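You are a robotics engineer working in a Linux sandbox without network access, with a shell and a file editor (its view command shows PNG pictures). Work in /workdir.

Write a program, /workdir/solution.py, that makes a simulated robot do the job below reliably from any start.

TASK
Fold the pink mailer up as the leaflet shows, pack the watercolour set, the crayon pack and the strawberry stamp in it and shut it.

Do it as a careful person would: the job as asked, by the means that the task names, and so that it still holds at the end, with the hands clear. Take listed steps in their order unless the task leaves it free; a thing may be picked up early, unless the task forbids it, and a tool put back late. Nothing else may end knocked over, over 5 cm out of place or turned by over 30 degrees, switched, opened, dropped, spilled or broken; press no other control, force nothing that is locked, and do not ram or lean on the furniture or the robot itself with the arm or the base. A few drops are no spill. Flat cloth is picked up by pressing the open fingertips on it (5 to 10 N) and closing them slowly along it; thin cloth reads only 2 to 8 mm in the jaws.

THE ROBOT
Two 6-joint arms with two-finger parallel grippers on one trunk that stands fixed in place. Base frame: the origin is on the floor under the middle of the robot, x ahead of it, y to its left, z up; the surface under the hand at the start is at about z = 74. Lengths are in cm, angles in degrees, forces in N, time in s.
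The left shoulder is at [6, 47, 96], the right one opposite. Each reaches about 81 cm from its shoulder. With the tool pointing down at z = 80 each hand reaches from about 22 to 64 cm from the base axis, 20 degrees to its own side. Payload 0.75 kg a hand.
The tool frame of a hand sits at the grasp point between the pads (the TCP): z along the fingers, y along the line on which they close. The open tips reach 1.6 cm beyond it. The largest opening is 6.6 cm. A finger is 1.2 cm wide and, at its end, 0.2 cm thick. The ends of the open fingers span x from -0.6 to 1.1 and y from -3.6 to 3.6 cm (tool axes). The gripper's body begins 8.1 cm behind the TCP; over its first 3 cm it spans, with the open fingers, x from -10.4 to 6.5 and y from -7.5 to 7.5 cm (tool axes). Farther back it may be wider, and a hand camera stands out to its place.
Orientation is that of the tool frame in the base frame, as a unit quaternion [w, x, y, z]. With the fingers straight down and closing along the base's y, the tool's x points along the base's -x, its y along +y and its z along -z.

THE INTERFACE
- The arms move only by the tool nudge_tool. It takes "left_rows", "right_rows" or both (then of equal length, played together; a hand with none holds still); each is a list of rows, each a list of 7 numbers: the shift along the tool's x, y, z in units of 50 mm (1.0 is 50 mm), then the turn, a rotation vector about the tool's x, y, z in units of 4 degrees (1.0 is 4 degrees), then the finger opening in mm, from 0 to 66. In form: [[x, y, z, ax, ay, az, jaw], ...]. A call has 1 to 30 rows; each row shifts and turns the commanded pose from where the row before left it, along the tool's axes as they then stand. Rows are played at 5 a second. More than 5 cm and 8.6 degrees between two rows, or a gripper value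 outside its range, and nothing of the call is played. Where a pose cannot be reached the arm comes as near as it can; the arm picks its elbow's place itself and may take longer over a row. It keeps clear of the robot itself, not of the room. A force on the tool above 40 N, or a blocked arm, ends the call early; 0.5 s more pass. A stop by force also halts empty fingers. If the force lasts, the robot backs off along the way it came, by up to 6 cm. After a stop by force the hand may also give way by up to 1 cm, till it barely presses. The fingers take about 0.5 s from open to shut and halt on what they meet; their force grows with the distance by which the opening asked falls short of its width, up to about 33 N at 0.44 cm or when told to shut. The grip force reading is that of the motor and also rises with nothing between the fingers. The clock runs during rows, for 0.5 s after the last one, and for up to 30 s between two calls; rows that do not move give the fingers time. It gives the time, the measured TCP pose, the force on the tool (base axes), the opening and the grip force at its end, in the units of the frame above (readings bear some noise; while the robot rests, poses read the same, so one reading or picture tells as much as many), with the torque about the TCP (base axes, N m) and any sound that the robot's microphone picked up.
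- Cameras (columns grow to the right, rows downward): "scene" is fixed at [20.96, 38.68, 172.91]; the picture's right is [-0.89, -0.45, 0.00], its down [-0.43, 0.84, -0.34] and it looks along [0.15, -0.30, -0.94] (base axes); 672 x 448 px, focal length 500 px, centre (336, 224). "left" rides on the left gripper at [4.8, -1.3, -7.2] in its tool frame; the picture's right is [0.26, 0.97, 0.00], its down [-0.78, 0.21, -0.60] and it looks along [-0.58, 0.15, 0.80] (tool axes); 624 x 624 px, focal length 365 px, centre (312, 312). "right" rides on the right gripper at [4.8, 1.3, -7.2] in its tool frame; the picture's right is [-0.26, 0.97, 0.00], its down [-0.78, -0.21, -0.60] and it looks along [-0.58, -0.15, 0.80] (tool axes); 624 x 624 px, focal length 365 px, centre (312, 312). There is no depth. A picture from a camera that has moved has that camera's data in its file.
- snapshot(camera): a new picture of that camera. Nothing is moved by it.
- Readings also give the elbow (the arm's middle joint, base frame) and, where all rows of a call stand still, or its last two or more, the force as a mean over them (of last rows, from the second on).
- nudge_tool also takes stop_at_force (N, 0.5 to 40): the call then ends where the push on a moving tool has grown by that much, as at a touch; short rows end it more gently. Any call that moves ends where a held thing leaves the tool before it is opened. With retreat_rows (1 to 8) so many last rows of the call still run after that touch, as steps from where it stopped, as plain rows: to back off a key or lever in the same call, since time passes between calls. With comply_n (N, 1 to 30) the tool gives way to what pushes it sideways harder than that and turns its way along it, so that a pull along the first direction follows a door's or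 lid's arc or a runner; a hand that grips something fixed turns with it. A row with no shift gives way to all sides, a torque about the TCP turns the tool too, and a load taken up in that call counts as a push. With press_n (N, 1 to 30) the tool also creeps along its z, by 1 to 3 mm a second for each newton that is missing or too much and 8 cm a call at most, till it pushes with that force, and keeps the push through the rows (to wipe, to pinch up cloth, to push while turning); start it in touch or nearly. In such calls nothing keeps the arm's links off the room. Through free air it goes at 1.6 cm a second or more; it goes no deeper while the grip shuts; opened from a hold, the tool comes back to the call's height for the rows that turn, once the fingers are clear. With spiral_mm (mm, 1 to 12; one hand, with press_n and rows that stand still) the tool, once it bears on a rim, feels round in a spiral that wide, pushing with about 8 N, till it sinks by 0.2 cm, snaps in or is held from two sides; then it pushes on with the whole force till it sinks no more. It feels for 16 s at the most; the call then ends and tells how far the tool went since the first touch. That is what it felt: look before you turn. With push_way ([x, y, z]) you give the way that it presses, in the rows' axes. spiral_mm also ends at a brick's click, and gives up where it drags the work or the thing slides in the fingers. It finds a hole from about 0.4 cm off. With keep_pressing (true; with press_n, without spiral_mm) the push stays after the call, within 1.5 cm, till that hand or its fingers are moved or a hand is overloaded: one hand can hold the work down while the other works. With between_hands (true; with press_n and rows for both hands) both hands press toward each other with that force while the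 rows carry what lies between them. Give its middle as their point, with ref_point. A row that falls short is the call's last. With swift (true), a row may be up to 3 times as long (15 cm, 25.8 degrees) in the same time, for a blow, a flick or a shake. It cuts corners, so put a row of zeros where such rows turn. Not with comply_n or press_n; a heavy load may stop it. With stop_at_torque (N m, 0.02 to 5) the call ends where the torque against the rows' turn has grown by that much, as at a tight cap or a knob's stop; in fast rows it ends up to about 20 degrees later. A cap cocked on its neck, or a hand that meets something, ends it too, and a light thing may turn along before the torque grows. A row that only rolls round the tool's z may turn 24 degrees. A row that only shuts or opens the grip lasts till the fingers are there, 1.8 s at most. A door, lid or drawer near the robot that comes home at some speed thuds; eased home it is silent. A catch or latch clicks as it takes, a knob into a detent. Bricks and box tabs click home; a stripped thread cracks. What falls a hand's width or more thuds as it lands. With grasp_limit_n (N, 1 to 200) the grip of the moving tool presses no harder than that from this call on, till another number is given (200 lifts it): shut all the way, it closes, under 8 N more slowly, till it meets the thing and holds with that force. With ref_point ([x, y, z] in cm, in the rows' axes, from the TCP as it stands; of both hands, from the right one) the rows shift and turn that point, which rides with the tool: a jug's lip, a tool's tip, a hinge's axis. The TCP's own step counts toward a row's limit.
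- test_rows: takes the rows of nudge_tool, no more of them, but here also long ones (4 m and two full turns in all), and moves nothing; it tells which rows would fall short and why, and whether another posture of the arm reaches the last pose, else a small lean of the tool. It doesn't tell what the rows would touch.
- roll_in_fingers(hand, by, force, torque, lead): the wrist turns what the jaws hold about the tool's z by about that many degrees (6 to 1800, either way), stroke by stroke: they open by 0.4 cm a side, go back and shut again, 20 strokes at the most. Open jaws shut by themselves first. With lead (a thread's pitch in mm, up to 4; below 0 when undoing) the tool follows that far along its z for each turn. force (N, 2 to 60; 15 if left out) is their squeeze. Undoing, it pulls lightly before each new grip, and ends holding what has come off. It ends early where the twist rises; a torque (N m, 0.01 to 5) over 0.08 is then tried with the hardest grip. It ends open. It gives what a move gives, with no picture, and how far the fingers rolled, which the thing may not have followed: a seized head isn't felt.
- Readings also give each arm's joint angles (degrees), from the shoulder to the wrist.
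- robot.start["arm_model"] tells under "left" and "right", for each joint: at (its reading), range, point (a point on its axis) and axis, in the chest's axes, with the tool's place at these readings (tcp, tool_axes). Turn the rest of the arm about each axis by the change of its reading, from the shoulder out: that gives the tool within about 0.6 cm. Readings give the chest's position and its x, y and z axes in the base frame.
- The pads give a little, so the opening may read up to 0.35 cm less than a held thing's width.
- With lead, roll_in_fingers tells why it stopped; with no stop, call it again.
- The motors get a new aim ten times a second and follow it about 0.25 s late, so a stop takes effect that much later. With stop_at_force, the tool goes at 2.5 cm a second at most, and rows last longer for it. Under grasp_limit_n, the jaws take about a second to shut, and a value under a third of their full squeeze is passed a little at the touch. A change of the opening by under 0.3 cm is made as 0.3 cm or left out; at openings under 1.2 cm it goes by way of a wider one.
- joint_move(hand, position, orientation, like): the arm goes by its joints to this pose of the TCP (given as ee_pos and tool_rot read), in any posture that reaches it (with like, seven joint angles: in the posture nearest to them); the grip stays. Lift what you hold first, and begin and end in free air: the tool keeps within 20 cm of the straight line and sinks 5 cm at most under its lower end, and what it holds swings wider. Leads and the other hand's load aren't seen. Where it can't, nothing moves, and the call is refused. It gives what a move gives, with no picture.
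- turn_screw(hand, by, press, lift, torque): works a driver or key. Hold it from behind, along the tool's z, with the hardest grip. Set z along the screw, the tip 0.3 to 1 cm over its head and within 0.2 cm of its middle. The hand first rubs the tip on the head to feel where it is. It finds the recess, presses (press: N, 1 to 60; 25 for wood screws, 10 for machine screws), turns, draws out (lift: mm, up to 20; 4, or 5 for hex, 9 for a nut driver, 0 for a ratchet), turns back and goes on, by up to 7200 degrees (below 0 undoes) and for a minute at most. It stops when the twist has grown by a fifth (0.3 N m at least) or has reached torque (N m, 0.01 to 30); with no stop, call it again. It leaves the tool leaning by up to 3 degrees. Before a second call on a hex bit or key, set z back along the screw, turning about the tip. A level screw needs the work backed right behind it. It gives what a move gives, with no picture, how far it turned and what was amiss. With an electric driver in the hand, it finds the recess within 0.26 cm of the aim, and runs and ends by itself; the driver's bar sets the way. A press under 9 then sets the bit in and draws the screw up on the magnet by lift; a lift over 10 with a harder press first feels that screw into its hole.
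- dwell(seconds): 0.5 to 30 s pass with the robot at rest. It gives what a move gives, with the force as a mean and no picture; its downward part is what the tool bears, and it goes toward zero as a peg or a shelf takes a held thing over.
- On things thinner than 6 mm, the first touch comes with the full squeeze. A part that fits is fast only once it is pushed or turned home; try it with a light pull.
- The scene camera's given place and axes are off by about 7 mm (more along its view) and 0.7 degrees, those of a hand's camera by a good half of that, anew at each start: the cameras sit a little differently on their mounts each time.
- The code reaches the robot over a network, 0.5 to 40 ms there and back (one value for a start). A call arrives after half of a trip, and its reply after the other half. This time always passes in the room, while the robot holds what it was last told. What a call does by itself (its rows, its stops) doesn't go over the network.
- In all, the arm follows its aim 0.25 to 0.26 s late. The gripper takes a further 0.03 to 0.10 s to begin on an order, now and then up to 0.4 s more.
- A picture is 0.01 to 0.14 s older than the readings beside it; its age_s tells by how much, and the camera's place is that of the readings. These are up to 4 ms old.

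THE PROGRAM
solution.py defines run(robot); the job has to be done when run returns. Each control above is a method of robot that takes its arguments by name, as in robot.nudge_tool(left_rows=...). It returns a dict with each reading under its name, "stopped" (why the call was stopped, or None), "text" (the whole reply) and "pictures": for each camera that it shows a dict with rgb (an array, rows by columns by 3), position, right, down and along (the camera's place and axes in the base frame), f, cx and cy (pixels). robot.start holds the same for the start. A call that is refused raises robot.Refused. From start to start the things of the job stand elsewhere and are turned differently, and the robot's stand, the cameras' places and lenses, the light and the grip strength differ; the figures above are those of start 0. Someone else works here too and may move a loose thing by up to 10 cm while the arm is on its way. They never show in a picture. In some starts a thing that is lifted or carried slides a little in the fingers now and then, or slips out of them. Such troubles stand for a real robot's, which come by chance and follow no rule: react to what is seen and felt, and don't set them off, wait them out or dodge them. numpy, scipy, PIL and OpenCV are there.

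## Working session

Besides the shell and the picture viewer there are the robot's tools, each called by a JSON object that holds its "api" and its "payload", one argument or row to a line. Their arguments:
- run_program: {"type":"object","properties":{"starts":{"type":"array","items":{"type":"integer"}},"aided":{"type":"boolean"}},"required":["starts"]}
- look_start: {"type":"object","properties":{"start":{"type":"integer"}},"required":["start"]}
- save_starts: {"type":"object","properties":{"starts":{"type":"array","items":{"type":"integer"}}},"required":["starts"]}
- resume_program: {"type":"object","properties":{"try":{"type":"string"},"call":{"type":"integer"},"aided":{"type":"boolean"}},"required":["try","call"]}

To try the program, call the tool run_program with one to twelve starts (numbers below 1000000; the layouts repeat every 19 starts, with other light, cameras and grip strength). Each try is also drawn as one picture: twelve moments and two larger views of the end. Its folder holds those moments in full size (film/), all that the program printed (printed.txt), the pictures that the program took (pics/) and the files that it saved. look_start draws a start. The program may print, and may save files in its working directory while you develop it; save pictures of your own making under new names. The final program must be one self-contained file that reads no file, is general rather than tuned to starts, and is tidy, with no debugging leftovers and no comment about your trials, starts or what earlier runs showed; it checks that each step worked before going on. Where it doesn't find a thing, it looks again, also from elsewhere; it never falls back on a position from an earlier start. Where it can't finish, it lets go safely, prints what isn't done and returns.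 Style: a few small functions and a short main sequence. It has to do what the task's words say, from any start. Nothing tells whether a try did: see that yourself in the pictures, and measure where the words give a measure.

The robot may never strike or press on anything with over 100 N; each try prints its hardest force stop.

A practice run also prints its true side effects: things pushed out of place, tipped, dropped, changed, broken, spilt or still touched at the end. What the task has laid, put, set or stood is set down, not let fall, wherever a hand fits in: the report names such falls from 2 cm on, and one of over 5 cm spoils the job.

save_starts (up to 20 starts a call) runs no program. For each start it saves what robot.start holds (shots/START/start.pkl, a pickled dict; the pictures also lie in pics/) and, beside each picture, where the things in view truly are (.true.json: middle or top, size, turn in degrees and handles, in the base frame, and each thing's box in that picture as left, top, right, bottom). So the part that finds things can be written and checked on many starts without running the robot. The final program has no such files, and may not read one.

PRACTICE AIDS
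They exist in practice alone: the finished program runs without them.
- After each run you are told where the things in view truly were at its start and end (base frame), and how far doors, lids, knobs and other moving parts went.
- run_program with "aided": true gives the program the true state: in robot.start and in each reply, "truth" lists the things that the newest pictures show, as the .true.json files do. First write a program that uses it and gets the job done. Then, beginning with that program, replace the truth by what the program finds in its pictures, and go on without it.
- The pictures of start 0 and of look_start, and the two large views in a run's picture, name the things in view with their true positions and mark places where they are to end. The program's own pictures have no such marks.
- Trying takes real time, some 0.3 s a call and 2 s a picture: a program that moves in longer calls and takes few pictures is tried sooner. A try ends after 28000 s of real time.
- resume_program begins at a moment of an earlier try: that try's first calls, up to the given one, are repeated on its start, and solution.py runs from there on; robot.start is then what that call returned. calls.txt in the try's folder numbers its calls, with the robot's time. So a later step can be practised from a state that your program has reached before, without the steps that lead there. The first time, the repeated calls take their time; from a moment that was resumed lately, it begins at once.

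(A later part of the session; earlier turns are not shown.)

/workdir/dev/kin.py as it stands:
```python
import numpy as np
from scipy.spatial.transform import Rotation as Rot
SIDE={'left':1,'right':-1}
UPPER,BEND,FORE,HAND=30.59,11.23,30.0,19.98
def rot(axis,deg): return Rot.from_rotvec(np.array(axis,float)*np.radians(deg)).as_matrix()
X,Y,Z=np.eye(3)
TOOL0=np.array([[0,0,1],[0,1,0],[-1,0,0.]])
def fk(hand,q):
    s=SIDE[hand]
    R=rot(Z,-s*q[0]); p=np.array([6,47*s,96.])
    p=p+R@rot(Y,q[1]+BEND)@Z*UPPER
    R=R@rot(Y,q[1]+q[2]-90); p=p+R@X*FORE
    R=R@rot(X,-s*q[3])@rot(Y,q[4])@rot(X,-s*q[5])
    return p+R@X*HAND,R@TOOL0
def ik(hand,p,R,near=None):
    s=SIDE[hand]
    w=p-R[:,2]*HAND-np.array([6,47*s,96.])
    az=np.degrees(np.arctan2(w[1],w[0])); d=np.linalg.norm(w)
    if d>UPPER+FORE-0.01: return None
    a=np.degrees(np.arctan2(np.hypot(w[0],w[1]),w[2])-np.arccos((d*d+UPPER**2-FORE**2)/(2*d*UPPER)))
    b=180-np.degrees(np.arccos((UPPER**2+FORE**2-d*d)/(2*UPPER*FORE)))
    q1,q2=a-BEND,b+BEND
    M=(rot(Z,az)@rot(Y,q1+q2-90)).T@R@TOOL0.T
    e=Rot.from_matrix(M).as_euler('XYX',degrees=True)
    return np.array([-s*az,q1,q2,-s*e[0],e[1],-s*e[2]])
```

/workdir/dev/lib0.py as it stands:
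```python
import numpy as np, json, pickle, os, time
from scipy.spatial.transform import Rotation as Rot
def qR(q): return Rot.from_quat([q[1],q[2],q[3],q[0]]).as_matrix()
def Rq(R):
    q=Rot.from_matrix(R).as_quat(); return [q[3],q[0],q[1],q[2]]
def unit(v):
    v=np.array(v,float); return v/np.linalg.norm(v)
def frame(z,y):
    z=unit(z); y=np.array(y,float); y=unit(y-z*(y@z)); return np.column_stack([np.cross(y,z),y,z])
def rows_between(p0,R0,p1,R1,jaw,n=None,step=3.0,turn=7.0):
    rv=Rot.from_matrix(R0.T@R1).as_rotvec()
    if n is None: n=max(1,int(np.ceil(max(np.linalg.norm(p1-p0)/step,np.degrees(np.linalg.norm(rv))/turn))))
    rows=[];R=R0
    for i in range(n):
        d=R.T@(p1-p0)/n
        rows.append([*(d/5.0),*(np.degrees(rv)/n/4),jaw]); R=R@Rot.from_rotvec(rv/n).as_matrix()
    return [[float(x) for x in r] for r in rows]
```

View /tmp/m.png

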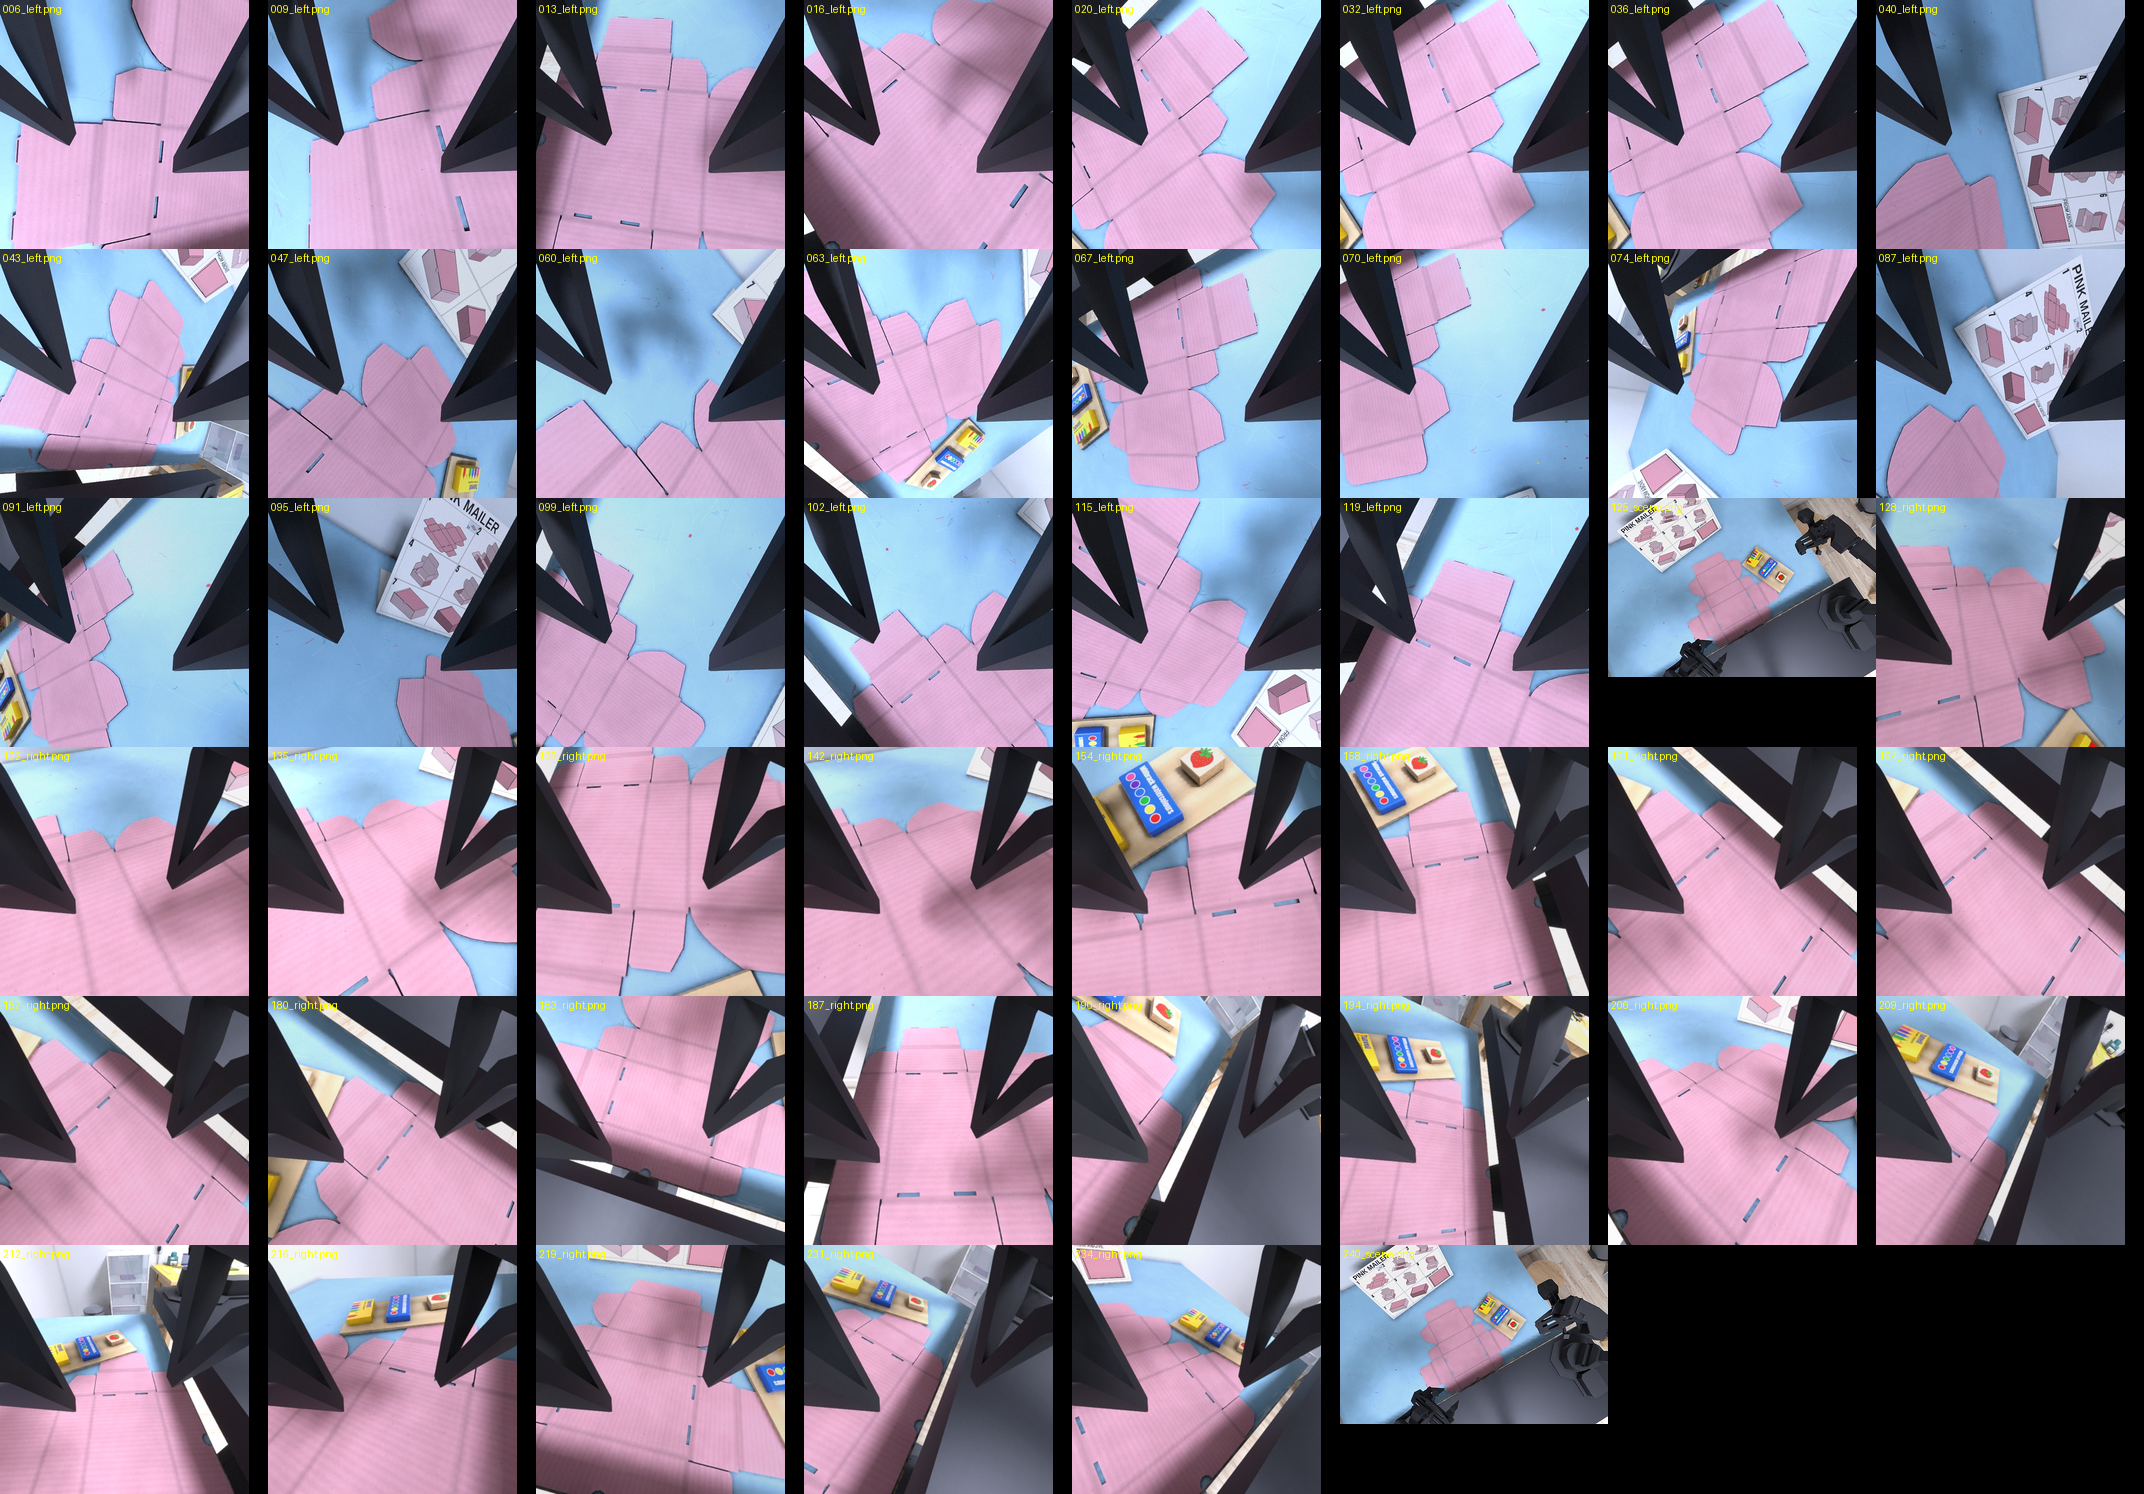

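```bash
cd /workdir; cat > /tmp/t.py <<'EOF'
import sys;sys.path.insert(0,'dev')
from kin import *
from lib0 import *
np.set_printoptions(precision=2,suppress=True,linewidth=200,floatmode='fixed',sign=' ')
log=pickle.load(open('runs/004_start11/log.pkl','rb'))
for k in (9,10):
    h,p,R,r0,r,pics=log[k]
    print(p,R[:,2],ik(h,p,R),r0['stopped'],[l for l in r0['text'].split('\n') if not l.startswith('right')])
prev={}
for h,p,R,r0,r,pics in log[41:]:
    q=np.delete(r[h+'_joint angles'],2); qc=ik(h,p,R)
    if qc is None: continue
    d=qc-prev.get(h,qc); prev[h]=qc
    print(h[0],'dq',np.round(d).astype(int),'\terr',qc-q,'dp',r[h+'_ee_pos']-p, [k for k in r0 if k not in r])
EOF
python3 /tmp/t.py
```

```text
[ 44.49  12.35  89.43] [ 0.32 -0.46 -0.83] [  38.43   19.73  103.13   21.76   25.73  146.71] None ['time_s: 26.8', 'left_ee_pos: [44.16, 12.52, 88.93]', 'left_tool_rot: [0.143, 0.85, -0.438, 0.256]', 'left_force: [-5.4, 5.0, -4.0]', 'left_moment: [-0.12, -0.18, 0.08]', 'left_grip_width: 6.61', 'left_finger_force: 0.0', 'left_joint angles: [38.2, 19.8, 0.0, 104.1, 24.1, 25.3, 144.6]', 'left_elbow: [18.39, 37.19, 122.18]', "left joints allow a turn about the tool's z of: [320.0, -30.0]", 'chest position: [0.01, -0.01, 96.02]', 'chest axes: [[1.0, 0.0, 0.0], [0.0, 1.0, 0.0], [0.0, 0.0, 1.0]]']
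[ 36.34   5.10  79.22] [ 0.07  0.37 -0.93] [ 59.55  58.14  49.45 -14.26  89.63  -2.55] None ['time_s: 28.9', 'left_ee_pos: [43.96, 11.82, 88.54]', 'left_tool_rot: [0.129, 0.89, -0.34, 0.275]', 'left_force: [8.2, -3.5, 0.2]', 'left_moment: [0.25, 0.11, -0.19]', 'left_grip_width: 6.61', 'left_finger_force: 0.0', 'left_joint angles: [41.9, 19.8, 0.0, 105.6, 7.1, 19.5, 174.2]', 'left_elbow: [17.68, 36.48, 122.21]', 'left hand out of reach, approached as far as the arm can: row 3 (row 3: joint 6 at its end (1 is at the shoulder); short by 0.7 cm and 7.0 degrees)', "left joints allow a turn about the tool's z of: [350.0, 0.0]", 'chest position: [0.01, -0.01, 96.02]', 'chest axes: [[1.0, 0.0, 0.0], [0.0, 1.0, 0.0], [0.0, 0.0, 1.0]]']
r dq [ 0  0  0  0  0  0] 	err [ 0.12 -0.02 -0.28  0.51 -0.12 -0.42] dp [ 0.10 -0.27 -0.11] ["right joints allow a turn about the tool's z of"]
r dq [ -1  23 -31  13   7   2] 	err [ 0.06 -0.53  0.63  0.42 -0.57  0.26] dp [ 0.12 -0.15 -0.18] ["right joints allow a turn about the tool's z of"]
r dq [ -4 -17  29   1 -12   5] 	err [-0.17 -2.24  0.75  0.59 -0.41 -0.02] dp [-0.16 -0.16 -1.70] ["right joints allow a turn about the tool's z of"]
r dq [  3  17 -28 -13  30 -34] 	err [ 0.23 -0.01  0.04  0.20  0.01 -0.42] dp [ 0.19 -0.17  0.05] ["right joints allow a turn about the tool's z of"]
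r dq [  1 -11  23  12 -35  36] 	err [ 0.33 -2.51  1.02  0.44 -1.01  0.01] dp [ 0.01 -0.60 -1.92] ["right joints allow a turn about the tool's z of"]
r dq [ 0  2 -2  0  0  0] 	err [ 0.04 -0.84  0.42  0.46 -0.48 -0.28] dp [-0.00 -0.22 -0.63] ["right joints allow a turn about the tool's z of"]
r dq [ 1  0  0  0  0  1] 	err [ 0.10 -0.92  0.42  0.51 -0.50 -0.00] dp [ 0.10 -0.27 -0.66] ["right joints allow a turn about the tool's z of"]
r dq [ 0 -2  4  0 -2  0] 	err [-0.12 -2.19  0.48  0.55 -0.40 -0.45] dp [-0.30 -0.39 -1.87] ["right joints allow a turn about the tool's z of"]
r dq [ 0  2 -6  0  4  0] 	err [-0.01 -0.40  0.02  0.52 -0.32 -0.29] dp [ 0.00 -0.25 -0.43] ["right joints allow a turn about the tool's z of"]
r dq [ -7 -29  52  18 -39 135] 	err [ 0.08 -1.35  0.37  0.91 -0.33 -0.35] dp [-0.03 -0.24 -0.97] ["right joints allow a turn about the tool's z of"]
r dq [ 10   3 -20  -3  22  22] 	err [ 0.15  0.18 -0.44  0.79  0.33 -0.13] dp [ 0.20 -0.33 -0.08] ["right joints allow a turn about the tool's z of"]
r dq [   9   18  -22  -33   30 -159] 	err [   5.50   18.80  -28.50  -19.23   41.29 -203.33] dp [-1.08  1.33  2.06] ['right hand out of reach, approached as far as the arm can', "right joints allow a turn about the tool's z of"]
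r dq [-11   9 -18  34  -4  68] 	err [  -5.44   27.79  -47.26   14.81   37.85 -135.71] dp [-4.73 -6.61  1.37] ['right hand out of reach, approached as far as the arm can', "right joints allow a turn about the tool's z of"]
r dq [  1 -15  45  54 -60  73] 	err [ -4.08  13.03  -1.86  68.09 -22.40 -62.71] dp [-4.05 -7.31  4.46] ['right hand out of reach, approached as far as the arm can', "right joints allow a turn about the tool's z of"]
r dq [ 0  1 -1 -2  0  2] 	err [ -3.92  13.96  -3.00  66.46 -22.33 -60.90] dp [-4.15 -7.62  4.82] ["right joints allow a turn about the tool's z of"]
r dq [-1  0  2  5  0 -6] 	err [ -3.87  13.84  -2.61  70.95 -21.31 -65.94] dp [-4.06 -7.47  4.73] ["right joints allow a turn about the tool's z of"]
r dq [ 1 -1  2  1 -1  0] 	err [ -3.53  13.56  -1.93  72.04 -22.16 -66.79] dp [-3.78 -7.50  4.70] ["right joints allow a turn about the tool's z of"]
r dq [-2  0  2  7  1 -8] 	err [ -3.94  14.88  -2.05  78.39 -20.80 -73.33] dp [-3.99 -7.47  5.33] ["right joints allow a turn about the tool's z of"]
r dq [-13  -9   9 -45   5  42] 	err [-12.09  10.55   5.98  36.91 -23.72 -33.12] dp [-6.23  1.40  7.78] ['right hand out of reach, approached as far as the arm can', "right joints allow a turn about the tool's z of"]
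r dq [   8   27  -60  -11   73 -127] 	err [-11.27   0.25  10.44   7.73 -19.40 -12.58] dp [-7.85  1.04  5.69] ["right joints allow a turn about the tool's z of"]
r dq [  2 -13  33 -22 -41 -66] 	err [-11.17   4.51   4.14  11.38 -22.54  -6.96] dp [-7.09  0.01  6.05] ["right joints allow a turn about the tool's z of"]
r dq [ -6   8  -8  33  30 134] 	err [-10.16   7.25  -0.19  10.23 -12.88 -15.61] dp [-7.01 -0.83  5.87] ["right joints allow a turn about the tool's z of"]
r dq [ -6   6 -34  -2   7  36] 	err [-12.46  -7.70  30.06   9.12 -26.27 -17.04] dp [-8.35  3.57  6.01] ['right hand out of reach, approached as far as the arm can', "right joints allow a turn about the tool's z of"]
r dq [ 0  1  1  0 -1 -1] 	err [-12.19  -4.50  18.81  10.42 -21.64 -14.70] dp [-8.44  3.11  3.77] ["right joints allow a turn about the tool's z of"]
r dq [-1 -1  0  0  1  0] 	err [-12.31  -5.74  21.17  10.16 -22.69 -15.32] dp [-8.38  3.28  3.79] ["right joints allow a turn about the tool's z of"]
r dq [ 0  0 -1  0  1  1] 	err [-12.19  -7.64  29.05   9.08 -26.23 -16.90] dp [-8.27  3.31  5.65] ["right joints allow a turn about the tool's z of"]
r dq [-1  0  1  0  0 -1] 	err [-12.32  -7.88  25.86   9.52 -24.93 -16.39] dp [-8.29  3.45  4.05] ["right joints allow a turn about the tool's z of"]
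r dq [  15  -17   47  -27  -48 -121] 	err [-11.01   6.39   1.64  12.92 -21.80  -8.85] dp [-7.59 -0.87  5.49] ["right joints allow a turn about the tool's z of"]
r dq [ -5   6 -20  14  40  97] 	err [-11.85   4.22   5.03   9.72 -18.44 -10.79] dp [-7.63  0.28  6.58] ["right joints allow a turn about the tool's z of"]
r dq [  7  11 -31 -21   3  46] 	err [-11.93  -9.92  26.85   9.93 -29.79   0.81] dp [-8.98  1.88  4.49] ["right joints allow a turn about the tool's z of"]
r dq [  2 -11  41  -6 -44 -23] 	err [-10.77   5.22  -0.22   9.11 -20.62  -2.85] dp [-8.31 -0.93  4.07] ["right joints allow a turn about the tool's z of"]
r dq [ -6  -2  -5  16  23 -93] 	err [-11.61   4.85   4.22  11.18 -20.31  -7.76] dp [-7.83  0.15  6.36] ["right joints allow a turn about the tool's z of"]
r dq [ 0  0 -2  0  2  0] 	err [-11.76   3.95   5.41  11.00 -20.72  -7.47] dp [-7.86  0.46  6.25] ["right joints allow a turn about the tool's z of"]
r dq [ 0 -1  4  0 -4  0] 	err [-11.38   3.52   4.63  11.35 -20.80  -7.92] dp [-7.59 -0.11  5.44] ["right joints allow a turn about the tool's z of"]
r dq [ 0  1 -4  0  3  0] 	err [-11.68   4.54   4.63  11.06 -20.40  -7.53] dp [-7.91  0.30  6.37] ["right joints allow a turn about the tool's z of"]
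r dq [ 0  1  1  0 -2 -1] 	err [-11.50   5.05   4.31  11.20 -20.32  -7.58] dp [-7.72  0.26  6.61] ["right joints allow a turn about the tool's z of"]
r dq [  9  13 -29   7  23  90] 	err [-11.30   0.06   6.78   7.77 -19.03  -7.52] dp [-9.11 -0.63  3.80] ["right joints allow a turn about the tool's z of"]
r dq [ -2   2 -11 -17   9 -39] 	err [-12.43  -8.70  21.68   2.44 -27.34 -16.50] dp [-11.43   1.96   3.55] ['right hand out of reach, approached as far as the arm can', "right joints allow a turn about the tool's z of"]
r dq [ -5 -21  22  -1  -2  -5] 	err [-15.48  -9.17  21.12   2.79 -27.74 -19.29] dp [-11.50   4.65   3.81] ["right joints allow a turn about the tool's z of"]
r dq [-40 -39  50   0 -16 -60] 	err [-31.92  12.27  12.65  10.50 -36.42 -32.42] dp [-13.32   6.73  13.60] ["right joints allow a turn about the tool's z of"]
```

```bash
cd /workdir; cat > dev/ortho.py <<'EOF'
import sys;sys.path.insert(0,'dev')
from kin import *
from lib0 import *
import cv2
log=pickle.load(open('runs/004_start11/log.pkl','rb'))
pics=[(h,r,p[h]) for h,_,_,_,r,p in log if h in p]
def ortho(p,z,c=(32,-2.1),u0=-15,u1=34,v0=-27,v1=27,s=18):
    U,V=np.meshgrid(u1-np.arange(int((u1-u0)*s))/s,v1-np.arange(int((v1-v0)*s))/s,indexing='ij')
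    P=np.stack([U+c[0],V+c[1],np.full_like(U,z)],-1)-p['position']
    d=P@p['along']
    im=cv2.remap(p['rgb'],(p['cx']+p['f']*(P@p['right'])/d).astype('f4'),(p['cy']+p['f']*(P@p['down'])/d).astype('f4'),cv2.INTER_CUBIC)
    im[d<1]=0
    return im
if __name__=='__main__':
    cv2.imwrite('/tmp/m.png',np.hstack([ortho(pics[5][2],74.3),ortho(pics[40][2],74.3)])[...,::-1])
EOF
python3 dev/ortho.py
```

```text
(no output)
```

View /tmp/m.png

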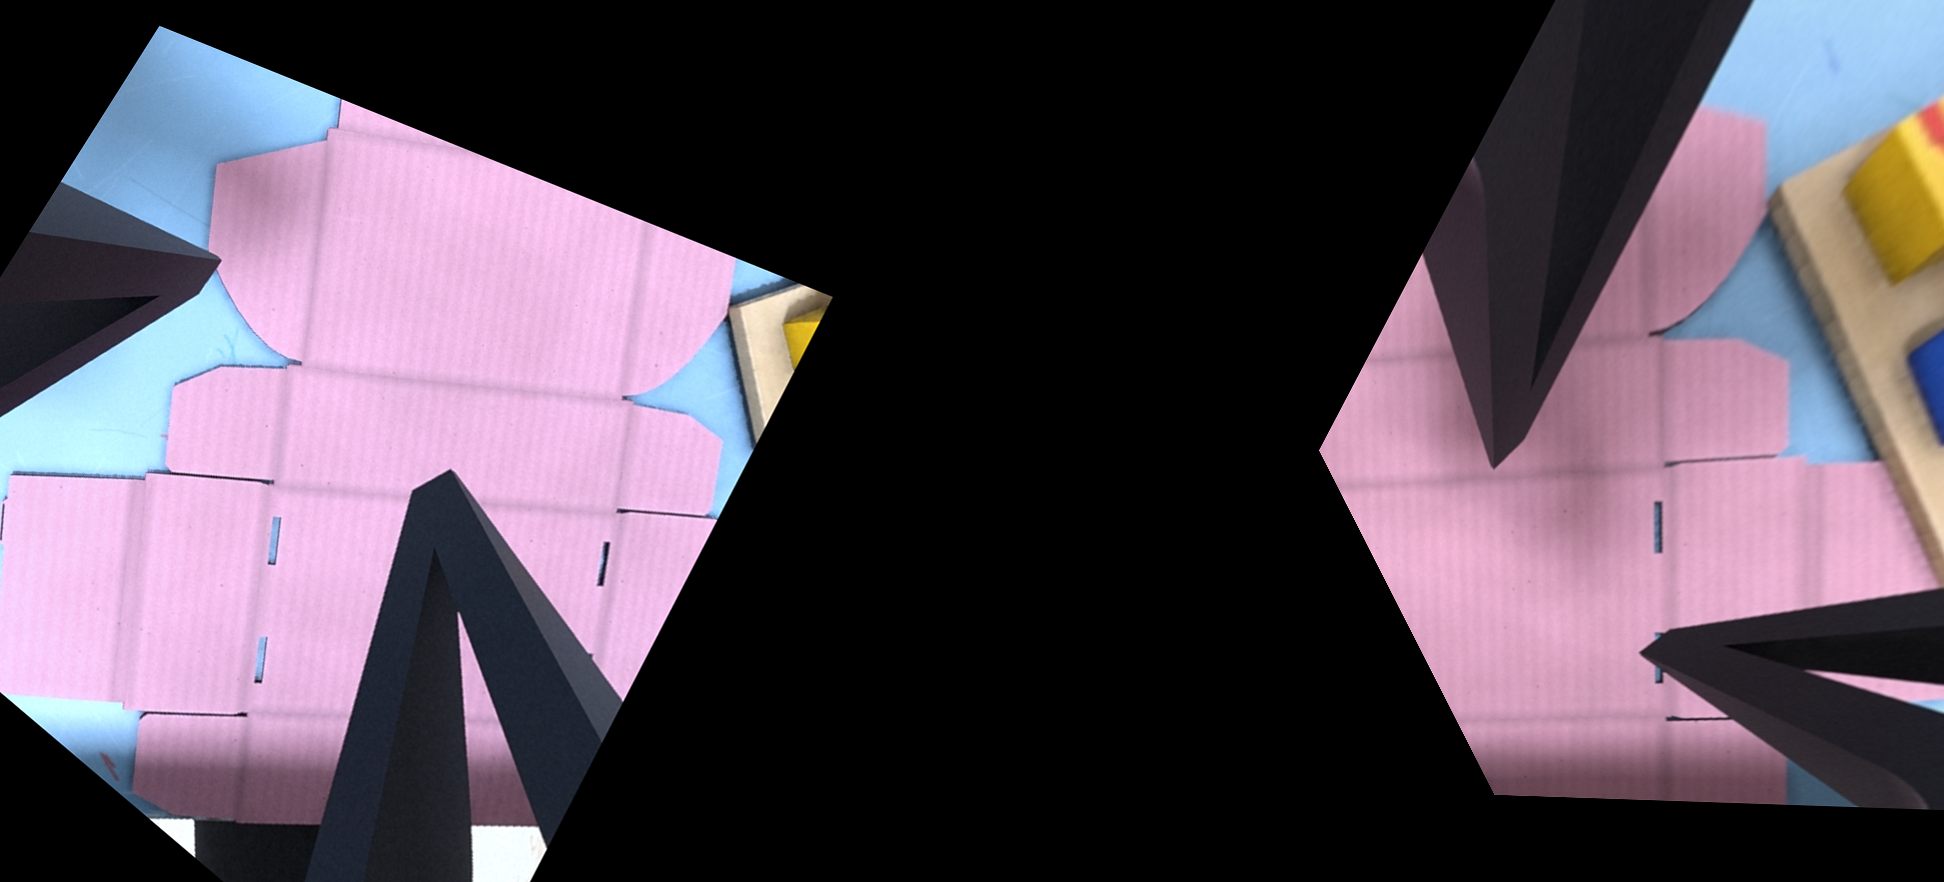

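```bash
cd /workdir; cat > dev/fit0.py <<'EOF'
import sys;sys.path.insert(0,'dev')
from kin import *
from lib0 import *
import cv2
from scipy.ndimage import map_coordinates
from scipy.optimize import least_squares
HALF=np.array([(-13.4,1.3),(-13.4,10.5),(-13.3,14.0),(-12.1,16.45),(-7.2,16.45),(-6.7,16.6),(-6.65,17.65),(-6.35,17.7),(-6.35,24.8),(6.35,24.8),(6.35,17.7),(6.65,17.65),(6.7,16.6),(7.2,16.45),(12.1,16.45),(13.3,14.0),(13.4,10.5),(13.7,10.2),(14.5,11.9),(16.0,13.4),(17.8,14.6),(19.6,15.25),(24.5,15.25),(25.9,9.7),(26.4,9.6),(26.5,9.1),(30,9.1),(31.4,8.5),(32,7.1),(32,0)])
def samples(H,step=0.5):
    P=[];N=[];I=[]
    for s in (1,-1):
        for i in range(len(H)-1):
            a,b=H[i],H[i+1]; L=np.linalg.norm(b-a)
            if L<1.2: continue
            n=np.array([-(b-a)[1],(b-a)[0]])/L
            for t in (np.arange(int(L/step))+0.5)/int(L/step):
                P.append((a+(b-a)*t)*[1,s]);N.append(n*[1,s]);I.append((i,t,s))
        for u0 in (-3.33,3.33):
            for du in np.linspace(-1,1,5):
                P.append([u0+du,s*9.9]);N.append([0,s]);I.append((-1,0,s))
                P.append([u0+du,s*10.35]);N.append([0,-s]);I.append((-2,0,s))
    return np.array(P),np.array(N),np.array(I)
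def pinkness(rgb):
    f=cv2.GaussianBlur(rgb.astype('f4'),(0,0),0.7); s=f.sum(2)+30
    return (f[...,0]-f[...,1])/s, f.sum(2)/3
def proj(C,Rc,f,P):
    Q=(P-C)@Rc; return np.stack([Q[:,0],Q[:,1]],1)/np.maximum(Q[:,2:],0.1)*f+312-0.5
def camR(p):
    U,_,Vt=np.linalg.svd(np.column_stack([p['right'],p['down'],p['along']])); return U@Vt
def fit(p,H,c,ranges=(60,45,30,20,12,8,5,4,3)):
    pk,lum=pinkness(p['rgb']); 
    P,N,I=samples(H)
    P3=np.c_[P+c,np.full(len(P),74.3)]; N3=np.c_[N,np.zeros(len(P))]
    C0=np.array(p['position']);R0=camR(p); x=np.zeros(6)
    piv=C0+R0[:,2]*5
    def cam(x):
        dR=Rot.from_rotvec(np.radians(x[3:])).as_matrix(); return piv+dR@(C0-piv)+x[:3],dR@R0
    for rg in ranges:
        C,Rc=cam(x); uv=proj(C,Rc,p['f'],P3); n=proj(C,Rc,p['f'],P3+N3*0.05)-uv
        T3=np.c_[-N[:,1],N[:,0],np.zeros(len(P))]; t=proj(C,Rc,p['f'],P3+T3*0.05)-uv; t/=np.linalg.norm(t,axis=1)[:,None]+1e-9
        n=n-t*(n*t).sum(1)[:,None]; n/=np.linalg.norm(n,axis=1)[:,None]+1e-9
        ks=np.arange(-rg-4,rg+5); S=uv[:,None]+n[:,None]*ks[None,:,None]
        A=map_coordinates(pk,[S[...,1],S[...,0]],order=1,cval=np.nan); L=map_coordinates(lum,[S[...,1],S[...,0]],order=1,cval=0)
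        ok=(A[:,2:-6]>0.04)&(L[:,2:-6]>50)&((A[:,6:-2]<-0.02)&(L[:,6:-2]>50)|(A[:,8:]<-0.02)&(L[:,8:]>50))
        G=A*np.minimum(L,150)
        g=np.nan_to_num(G[:,3:-5]-G[:,5:-3])*ok/(1+(ks[4:-4]/rg)**2)
        j=g.argmax(1); good=(g.max(1)>1.5)&(((P3-C)@Rc)[:,2]>2)
        jj=np.clip(j,1,g.shape[1]-2); r=np.arange(len(j)); a,b,cc=g[r,jj-1],g[r,jj],g[r,jj+1]
        sub=np.clip((a-cc)/(2*(a-2*b+cc)-1e-9),-.5,.5)
        tgt=uv+n*(ks[4:-4][j]+sub)[:,None]
        def res(x):
            C,Rc=cam(x); return np.r_[((proj(C,Rc,p['f'],P3[good])-tgt[good])*n[good]).sum(1)/max(rg/5,0.7),x[:3]/1.0,x[3:]/3.0]
        sol=least_squares(res,x,loss='soft_l1' if rg>10 else 'cauchy'); x=sol.x
    return cam(x),good,tgt,I,res(x)[:-6]*0.7
def back(C,Rc,f,uv,z):
    d=np.c_[(uv+0.5-312)/f,np.ones(len(uv))]@Rc.T; return C+d*((z-C[2])/d[:,2])[:,None]
if __name__=='__main__':
    np.set_printoptions(precision=2,suppress=True,linewidth=200,floatmode='fixed',sign=' ')
    log=pickle.load(open('runs/004_start11/log.pkl','rb'))
    pics=[(h,r,p[h]) for h,_,_,_,r,p in log if h in p]
    from ortho import ortho
    ims=[];out=[]
    for h,r,p in pics:
        (C,Rc),good,tgt,I,e=fit(p,HALF,np.array([32,-2.07]))
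        R0=camR(p); dR=Rc@R0.T; tcp=np.array(r[h+'_ee_pos']); Rt=qR(r[h+'_tool_rot'])
        d=C+dR@(tcp-p['position'])-tcp
        rv=np.degrees(Rot.from_matrix(dR).as_rotvec())
        print(h[0],good.sum(),(np.abs(e)<1.5).mean().round(2),'dtcp',d,'rot base',rv,'tool',Rt.T@rv,np.delete(r[h+'_joint angles'],2).round().astype(int))
        q=dict(p,position=C,right=Rc[:,0],down=Rc[:,1],along=Rc[:,2],cx=311.5,cy=311.5)
        if (np.abs(e)<1.5).mean()>0.45 and good.sum()>60: ims.append(ortho(q,74.3,(32,-2.07),s=20)); out.append((h,r,p,C,Rc))
    pickle.dump(out,open('/tmp/fits.pkl','wb'))
    A=np.stack(ims); m=(A.astype('i2').sum(-1)>200)
    med=np.zeros(A.shape[1:],'u1')
    for k in range(3): med[...,k]=(A[...,k]*m).sum(0)/np.maximum(m.sum(0),1)
    np.save('/tmp/med.npy',med)
    for s in (1,-1): cv2.polylines(med,[np.round(np.c_[27-HALF[:,1]*s,34-HALF[:,0]]*20*16).astype('i4')],False,(0,128,0),1,cv2.LINE_AA,4)
    cv2.imwrite('/tmp/m.png',med[...,::-1])
EOF
python3 dev/fit0.py
```

```text
l 69 0.91 dtcp [ 1.08 -1.68 -0.02] rot base [ 5.50  2.80  5.82] tool [-0.06  0.69 -8.45] [30 47 76 33 87 -4]
l 82 0.8 dtcp [-0.22 -1.13 -0.75] rot base [ 2.19 -1.79  5.51] tool [-0.58 -0.06 -6.16] [ 48  44  71   3  86  18]
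l 123 0.82 dtcp [ 0.58  0.27 -0.24] rot base [-2.42  5.00  5.78] tool [-1.83  2.88 -7.25] [  51   39   67   16   57  120]
l 79 0.7 dtcp [ 0.34 -0.03 -0.06] rot base [-1.19  2.53  5.46] tool [ 1.44  2.75 -5.29] [ 57  53  49  14  80  77]
l 158 0.65 dtcp [ 0.48  0.05  0.02] rot base [-2.96  3.25  6.14] tool [-0.25  0.70 -7.51] [  39   21  103   24   26  145]
l 154 0.71 dtcp [ 0.44 -0.16  0.00] rot base [-3.15  3.07  5.76] tool [-0.26  0.12 -7.24] [  42   20  106    7   20  174]
l 149 0.74 dtcp [ 0.43 -0.17  0.02] rot base [-3.16  3.16  5.76] tool [-0.34  0.07 -7.29] [  42   20  106    7   20  174]
l 61 0.97 dtcp [ 4.47  2.82 -0.34] rot base [-8.71 12.46  0.71] tool [ -1.19   8.23 -12.75] [ 29  22 112 110  18 -34]
l 232 0.82 dtcp [ 1.31 -0.95  0.55] rot base [ 0.79  3.88  4.60] tool [ 2.21 -0.84 -5.59] [ 19  23 100  52  84 -11]
l 115 0.85 dtcp [ 1.64 -0.37 -0.53] rot base [-2.23  4.16  5.22] tool [ 2.96  0.14 -6.38] [ 25  27  96  54  56   7]
l 63 0.71 dtcp [ 0.46 -1.22  0.22] rot base [ 2.84 -1.25  7.41] tool [-1.92 -5.28 -5.74] [  31   17  114   35   33   25]
l 169 0.82 dtcp [ 2.17 -0.10 -0.09] rot base [-1.03  5.85  4.23] tool [ 1.94  0.38 -7.02] [  27   18  114   80   57    9]
l 215 0.77 dtcp [ 0.38 -0.11 -0.37] rot base [-4.28  3.47  4.99] tool [-1.40  0.01 -7.30] [  33   12  109   17   24  174]
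l 160 0.82 dtcp [ 0.20 -0.04 -0.79] rot base [-4.99  3.11  5.08] tool [-2.40  0.42 -7.38] [  27   23   93   10   34  166]
l 187 0.88 dtcp [ 0.41 -0.23 -0.97] rot base [-5.28  3.04  5.24] tool [-1.36  0.55 -7.90] [  30   18  109   46   13  175]
l 76 0.96 dtcp [ 1.51  0.14 -0.26] rot base [-3.27  4.22  5.32] tool [ 0.96 -1.96 -7.21] [ 22  21 110  88  37 -38]
l 215 0.81 dtcp [ 0.85  0.04  0.35] rot base [-2.80  3.18  5.49] tool [-0.53  1.49 -6.75] [  13   18  106   49   44  122]
l 67 0.97 dtcp [ 0.79 -0.99 -0.59] rot base [-3.15  1.95  5.90] tool [ 2.54 -1.11 -6.39] [19 20 89 24 61 -2]
l 130 0.68 dtcp [ 0.97 -0.20 -0.45] rot base [-2.93  4.63  5.13] tool [-0.91  1.63 -7.27] [ 20  22  94  43  48  99]
l 136 0.74 dtcp [ 0.75 -0.96  0.77] rot base [ 0.41  2.68  5.48] tool [ 1.51  0.93 -5.85] [ 28  24  85  33  81  49]
l 157 0.79 dtcp [ 1.19  0.87 -0.97] rot base [-3.46  5.61  4.75] tool [ 0.13 -1.06 -8.05] [ 46  13 121 160  15 -19]
l 91 0.75 dtcp [ 0.50 -0.19 -0.31] rot base [-1.14  4.13  5.80] tool [-1.32  0.95 -7.03] [  41   19  104   28   42  117]
r 163 0.87 dtcp [ 0.09  0.21 -0.66] rot base [ 3.60  1.95 -0.79] tool [-2.07 -3.48  1.01] [ 51  34  73 -13  75 -36]
r 78 0.81 dtcp [-0.22  0.10  2.08] rot base [-1.19  2.56 -2.32] tool [-2.47  1.40  2.30] [ 49  58  41   0  82 -35]
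r 116 0.83 dtcp [ 0.10  0.34  0.30] rot base [ 2.52  1.47 -1.68] tool [-2.11 -2.11  1.56] [ 46  43  69   1  70 -30]
r 87 0.83 dtcp [-0.06  0.01 -1.05] rot base [ 4.55  1.73 -0.37] tool [ 0.03 -4.84 -0.59] [ 48  57  42 -12 100 -63]
r 83 0.82 dtcp [-0.25 -0.02  1.13] rot base [ 1.19  1.51 -2.56] tool [-1.67 -0.77  2.62] [ 49  49  64   0  66 -28]
r 43 0.95 dtcp [-0.21  0.49  0.36] rot base [-0.66 -2.44 -2.91] tool [-3.02 -1.58  1.81] [  42   20  113   17   28  108]
r 77 0.77 dtcp [ 0.44  0.15  0.22] rot base [ 3.05  2.40 -2.39] tool [ 1.29  3.14  3.04] [  52   21   94   15   50  130]
r 77 0.88 dtcp [-0.42  0.40  0.35] rot base [ 2.00 -0.89 -2.73] tool [-0.70  2.18  2.65] [  56   21  100    2   39  175]
r 76 0.88 dtcp [-0.40  0.39  0.35] rot base [ 2.03 -0.87 -2.75] tool [-0.68  2.19  2.67] [  56   20  100    2   39  175]
r 73 0.93 dtcp [-0.44  0.39  0.35] rot base [ 2.00 -0.97 -2.75] tool [-0.74  2.25  2.62] [  56   20  100    3   39  175]
r 89 0.78 dtcp [ 0.16  0.63  0.47] rot base [ 1.57  1.29 -2.18] tool [ 1.28  0.46  2.65] [  50   13  106    0   45  175]
r 124 0.79 dtcp [-0.48  0.57  0.18] rot base [ 2.70  0.93 -1.74] tool [-3.25 -0.76  0.04] [  57   50   41   18  114   28]
r 114 0.85 dtcp [-0.06  0.55  0.20] rot base [ 2.10  2.73 -1.50] tool [-2.34 -2.77  0.98] [ 59  33  81  -8  76 -44]
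r 46 0.91 dtcp [ 1.85  1.53  1.23] rot base [ 3.30  5.61 -5.48] tool [ 1.14  8.31  1.45] [ 52  38  77  27  96  99]
r 74 0.92 dtcp [ 0.34  0.23  0.25] rot base [ 3.48  2.03 -0.65] tool [ 1.29  3.83 -0.60] [  48   59   13   26  116  136]
r 150 0.92 dtcp [ 0.25  0.26 -0.24] rot base [ 3.09  2.00 -1.37] tool [-3.41 -1.37  1.38] [60 28 90 -5 64  6]
r 54 0.89 dtcp [ 1.79  0.46  1.40] rot base [ 5.59  5.73 -4.43] tool [ 0.31  9.12  0.51] [  57   36   67   12  101  105]
r 50 1.0 dtcp [ 1.91  0.88  0.28] rot base [ 3.05  4.34 -2.83] tool [ 4.17  3.90  1.87] [ 64  62  14  -9 116 139]
r 73 0.82 dtcp [-0.90  0.04  0.74] rot base [ 5.58  1.17 -1.16] tool [-2.52  4.75  2.22] [ 64  35  82 -14  62 119]
r 145 0.82 dtcp [ 0.02  0.46  0.37] rot base [ 3.15  2.89 -1.79] tool [-4.36  1.20  1.01] [ 59  33  72   0  85  31]
r 63 1.0 dtcp [-0.11  1.19  1.04] rot base [ 3.54  2.60 -1.79] tool [-0.10  4.74  0.10] [  67   52   40   10  106  121]
r 126 0.81 dtcp [-0.21  0.51 -0.04] rot base [ 2.44  2.46  0.06] tool [-1.17  3.05 -1.15] [ 66  63  14  -1 123  91]
```

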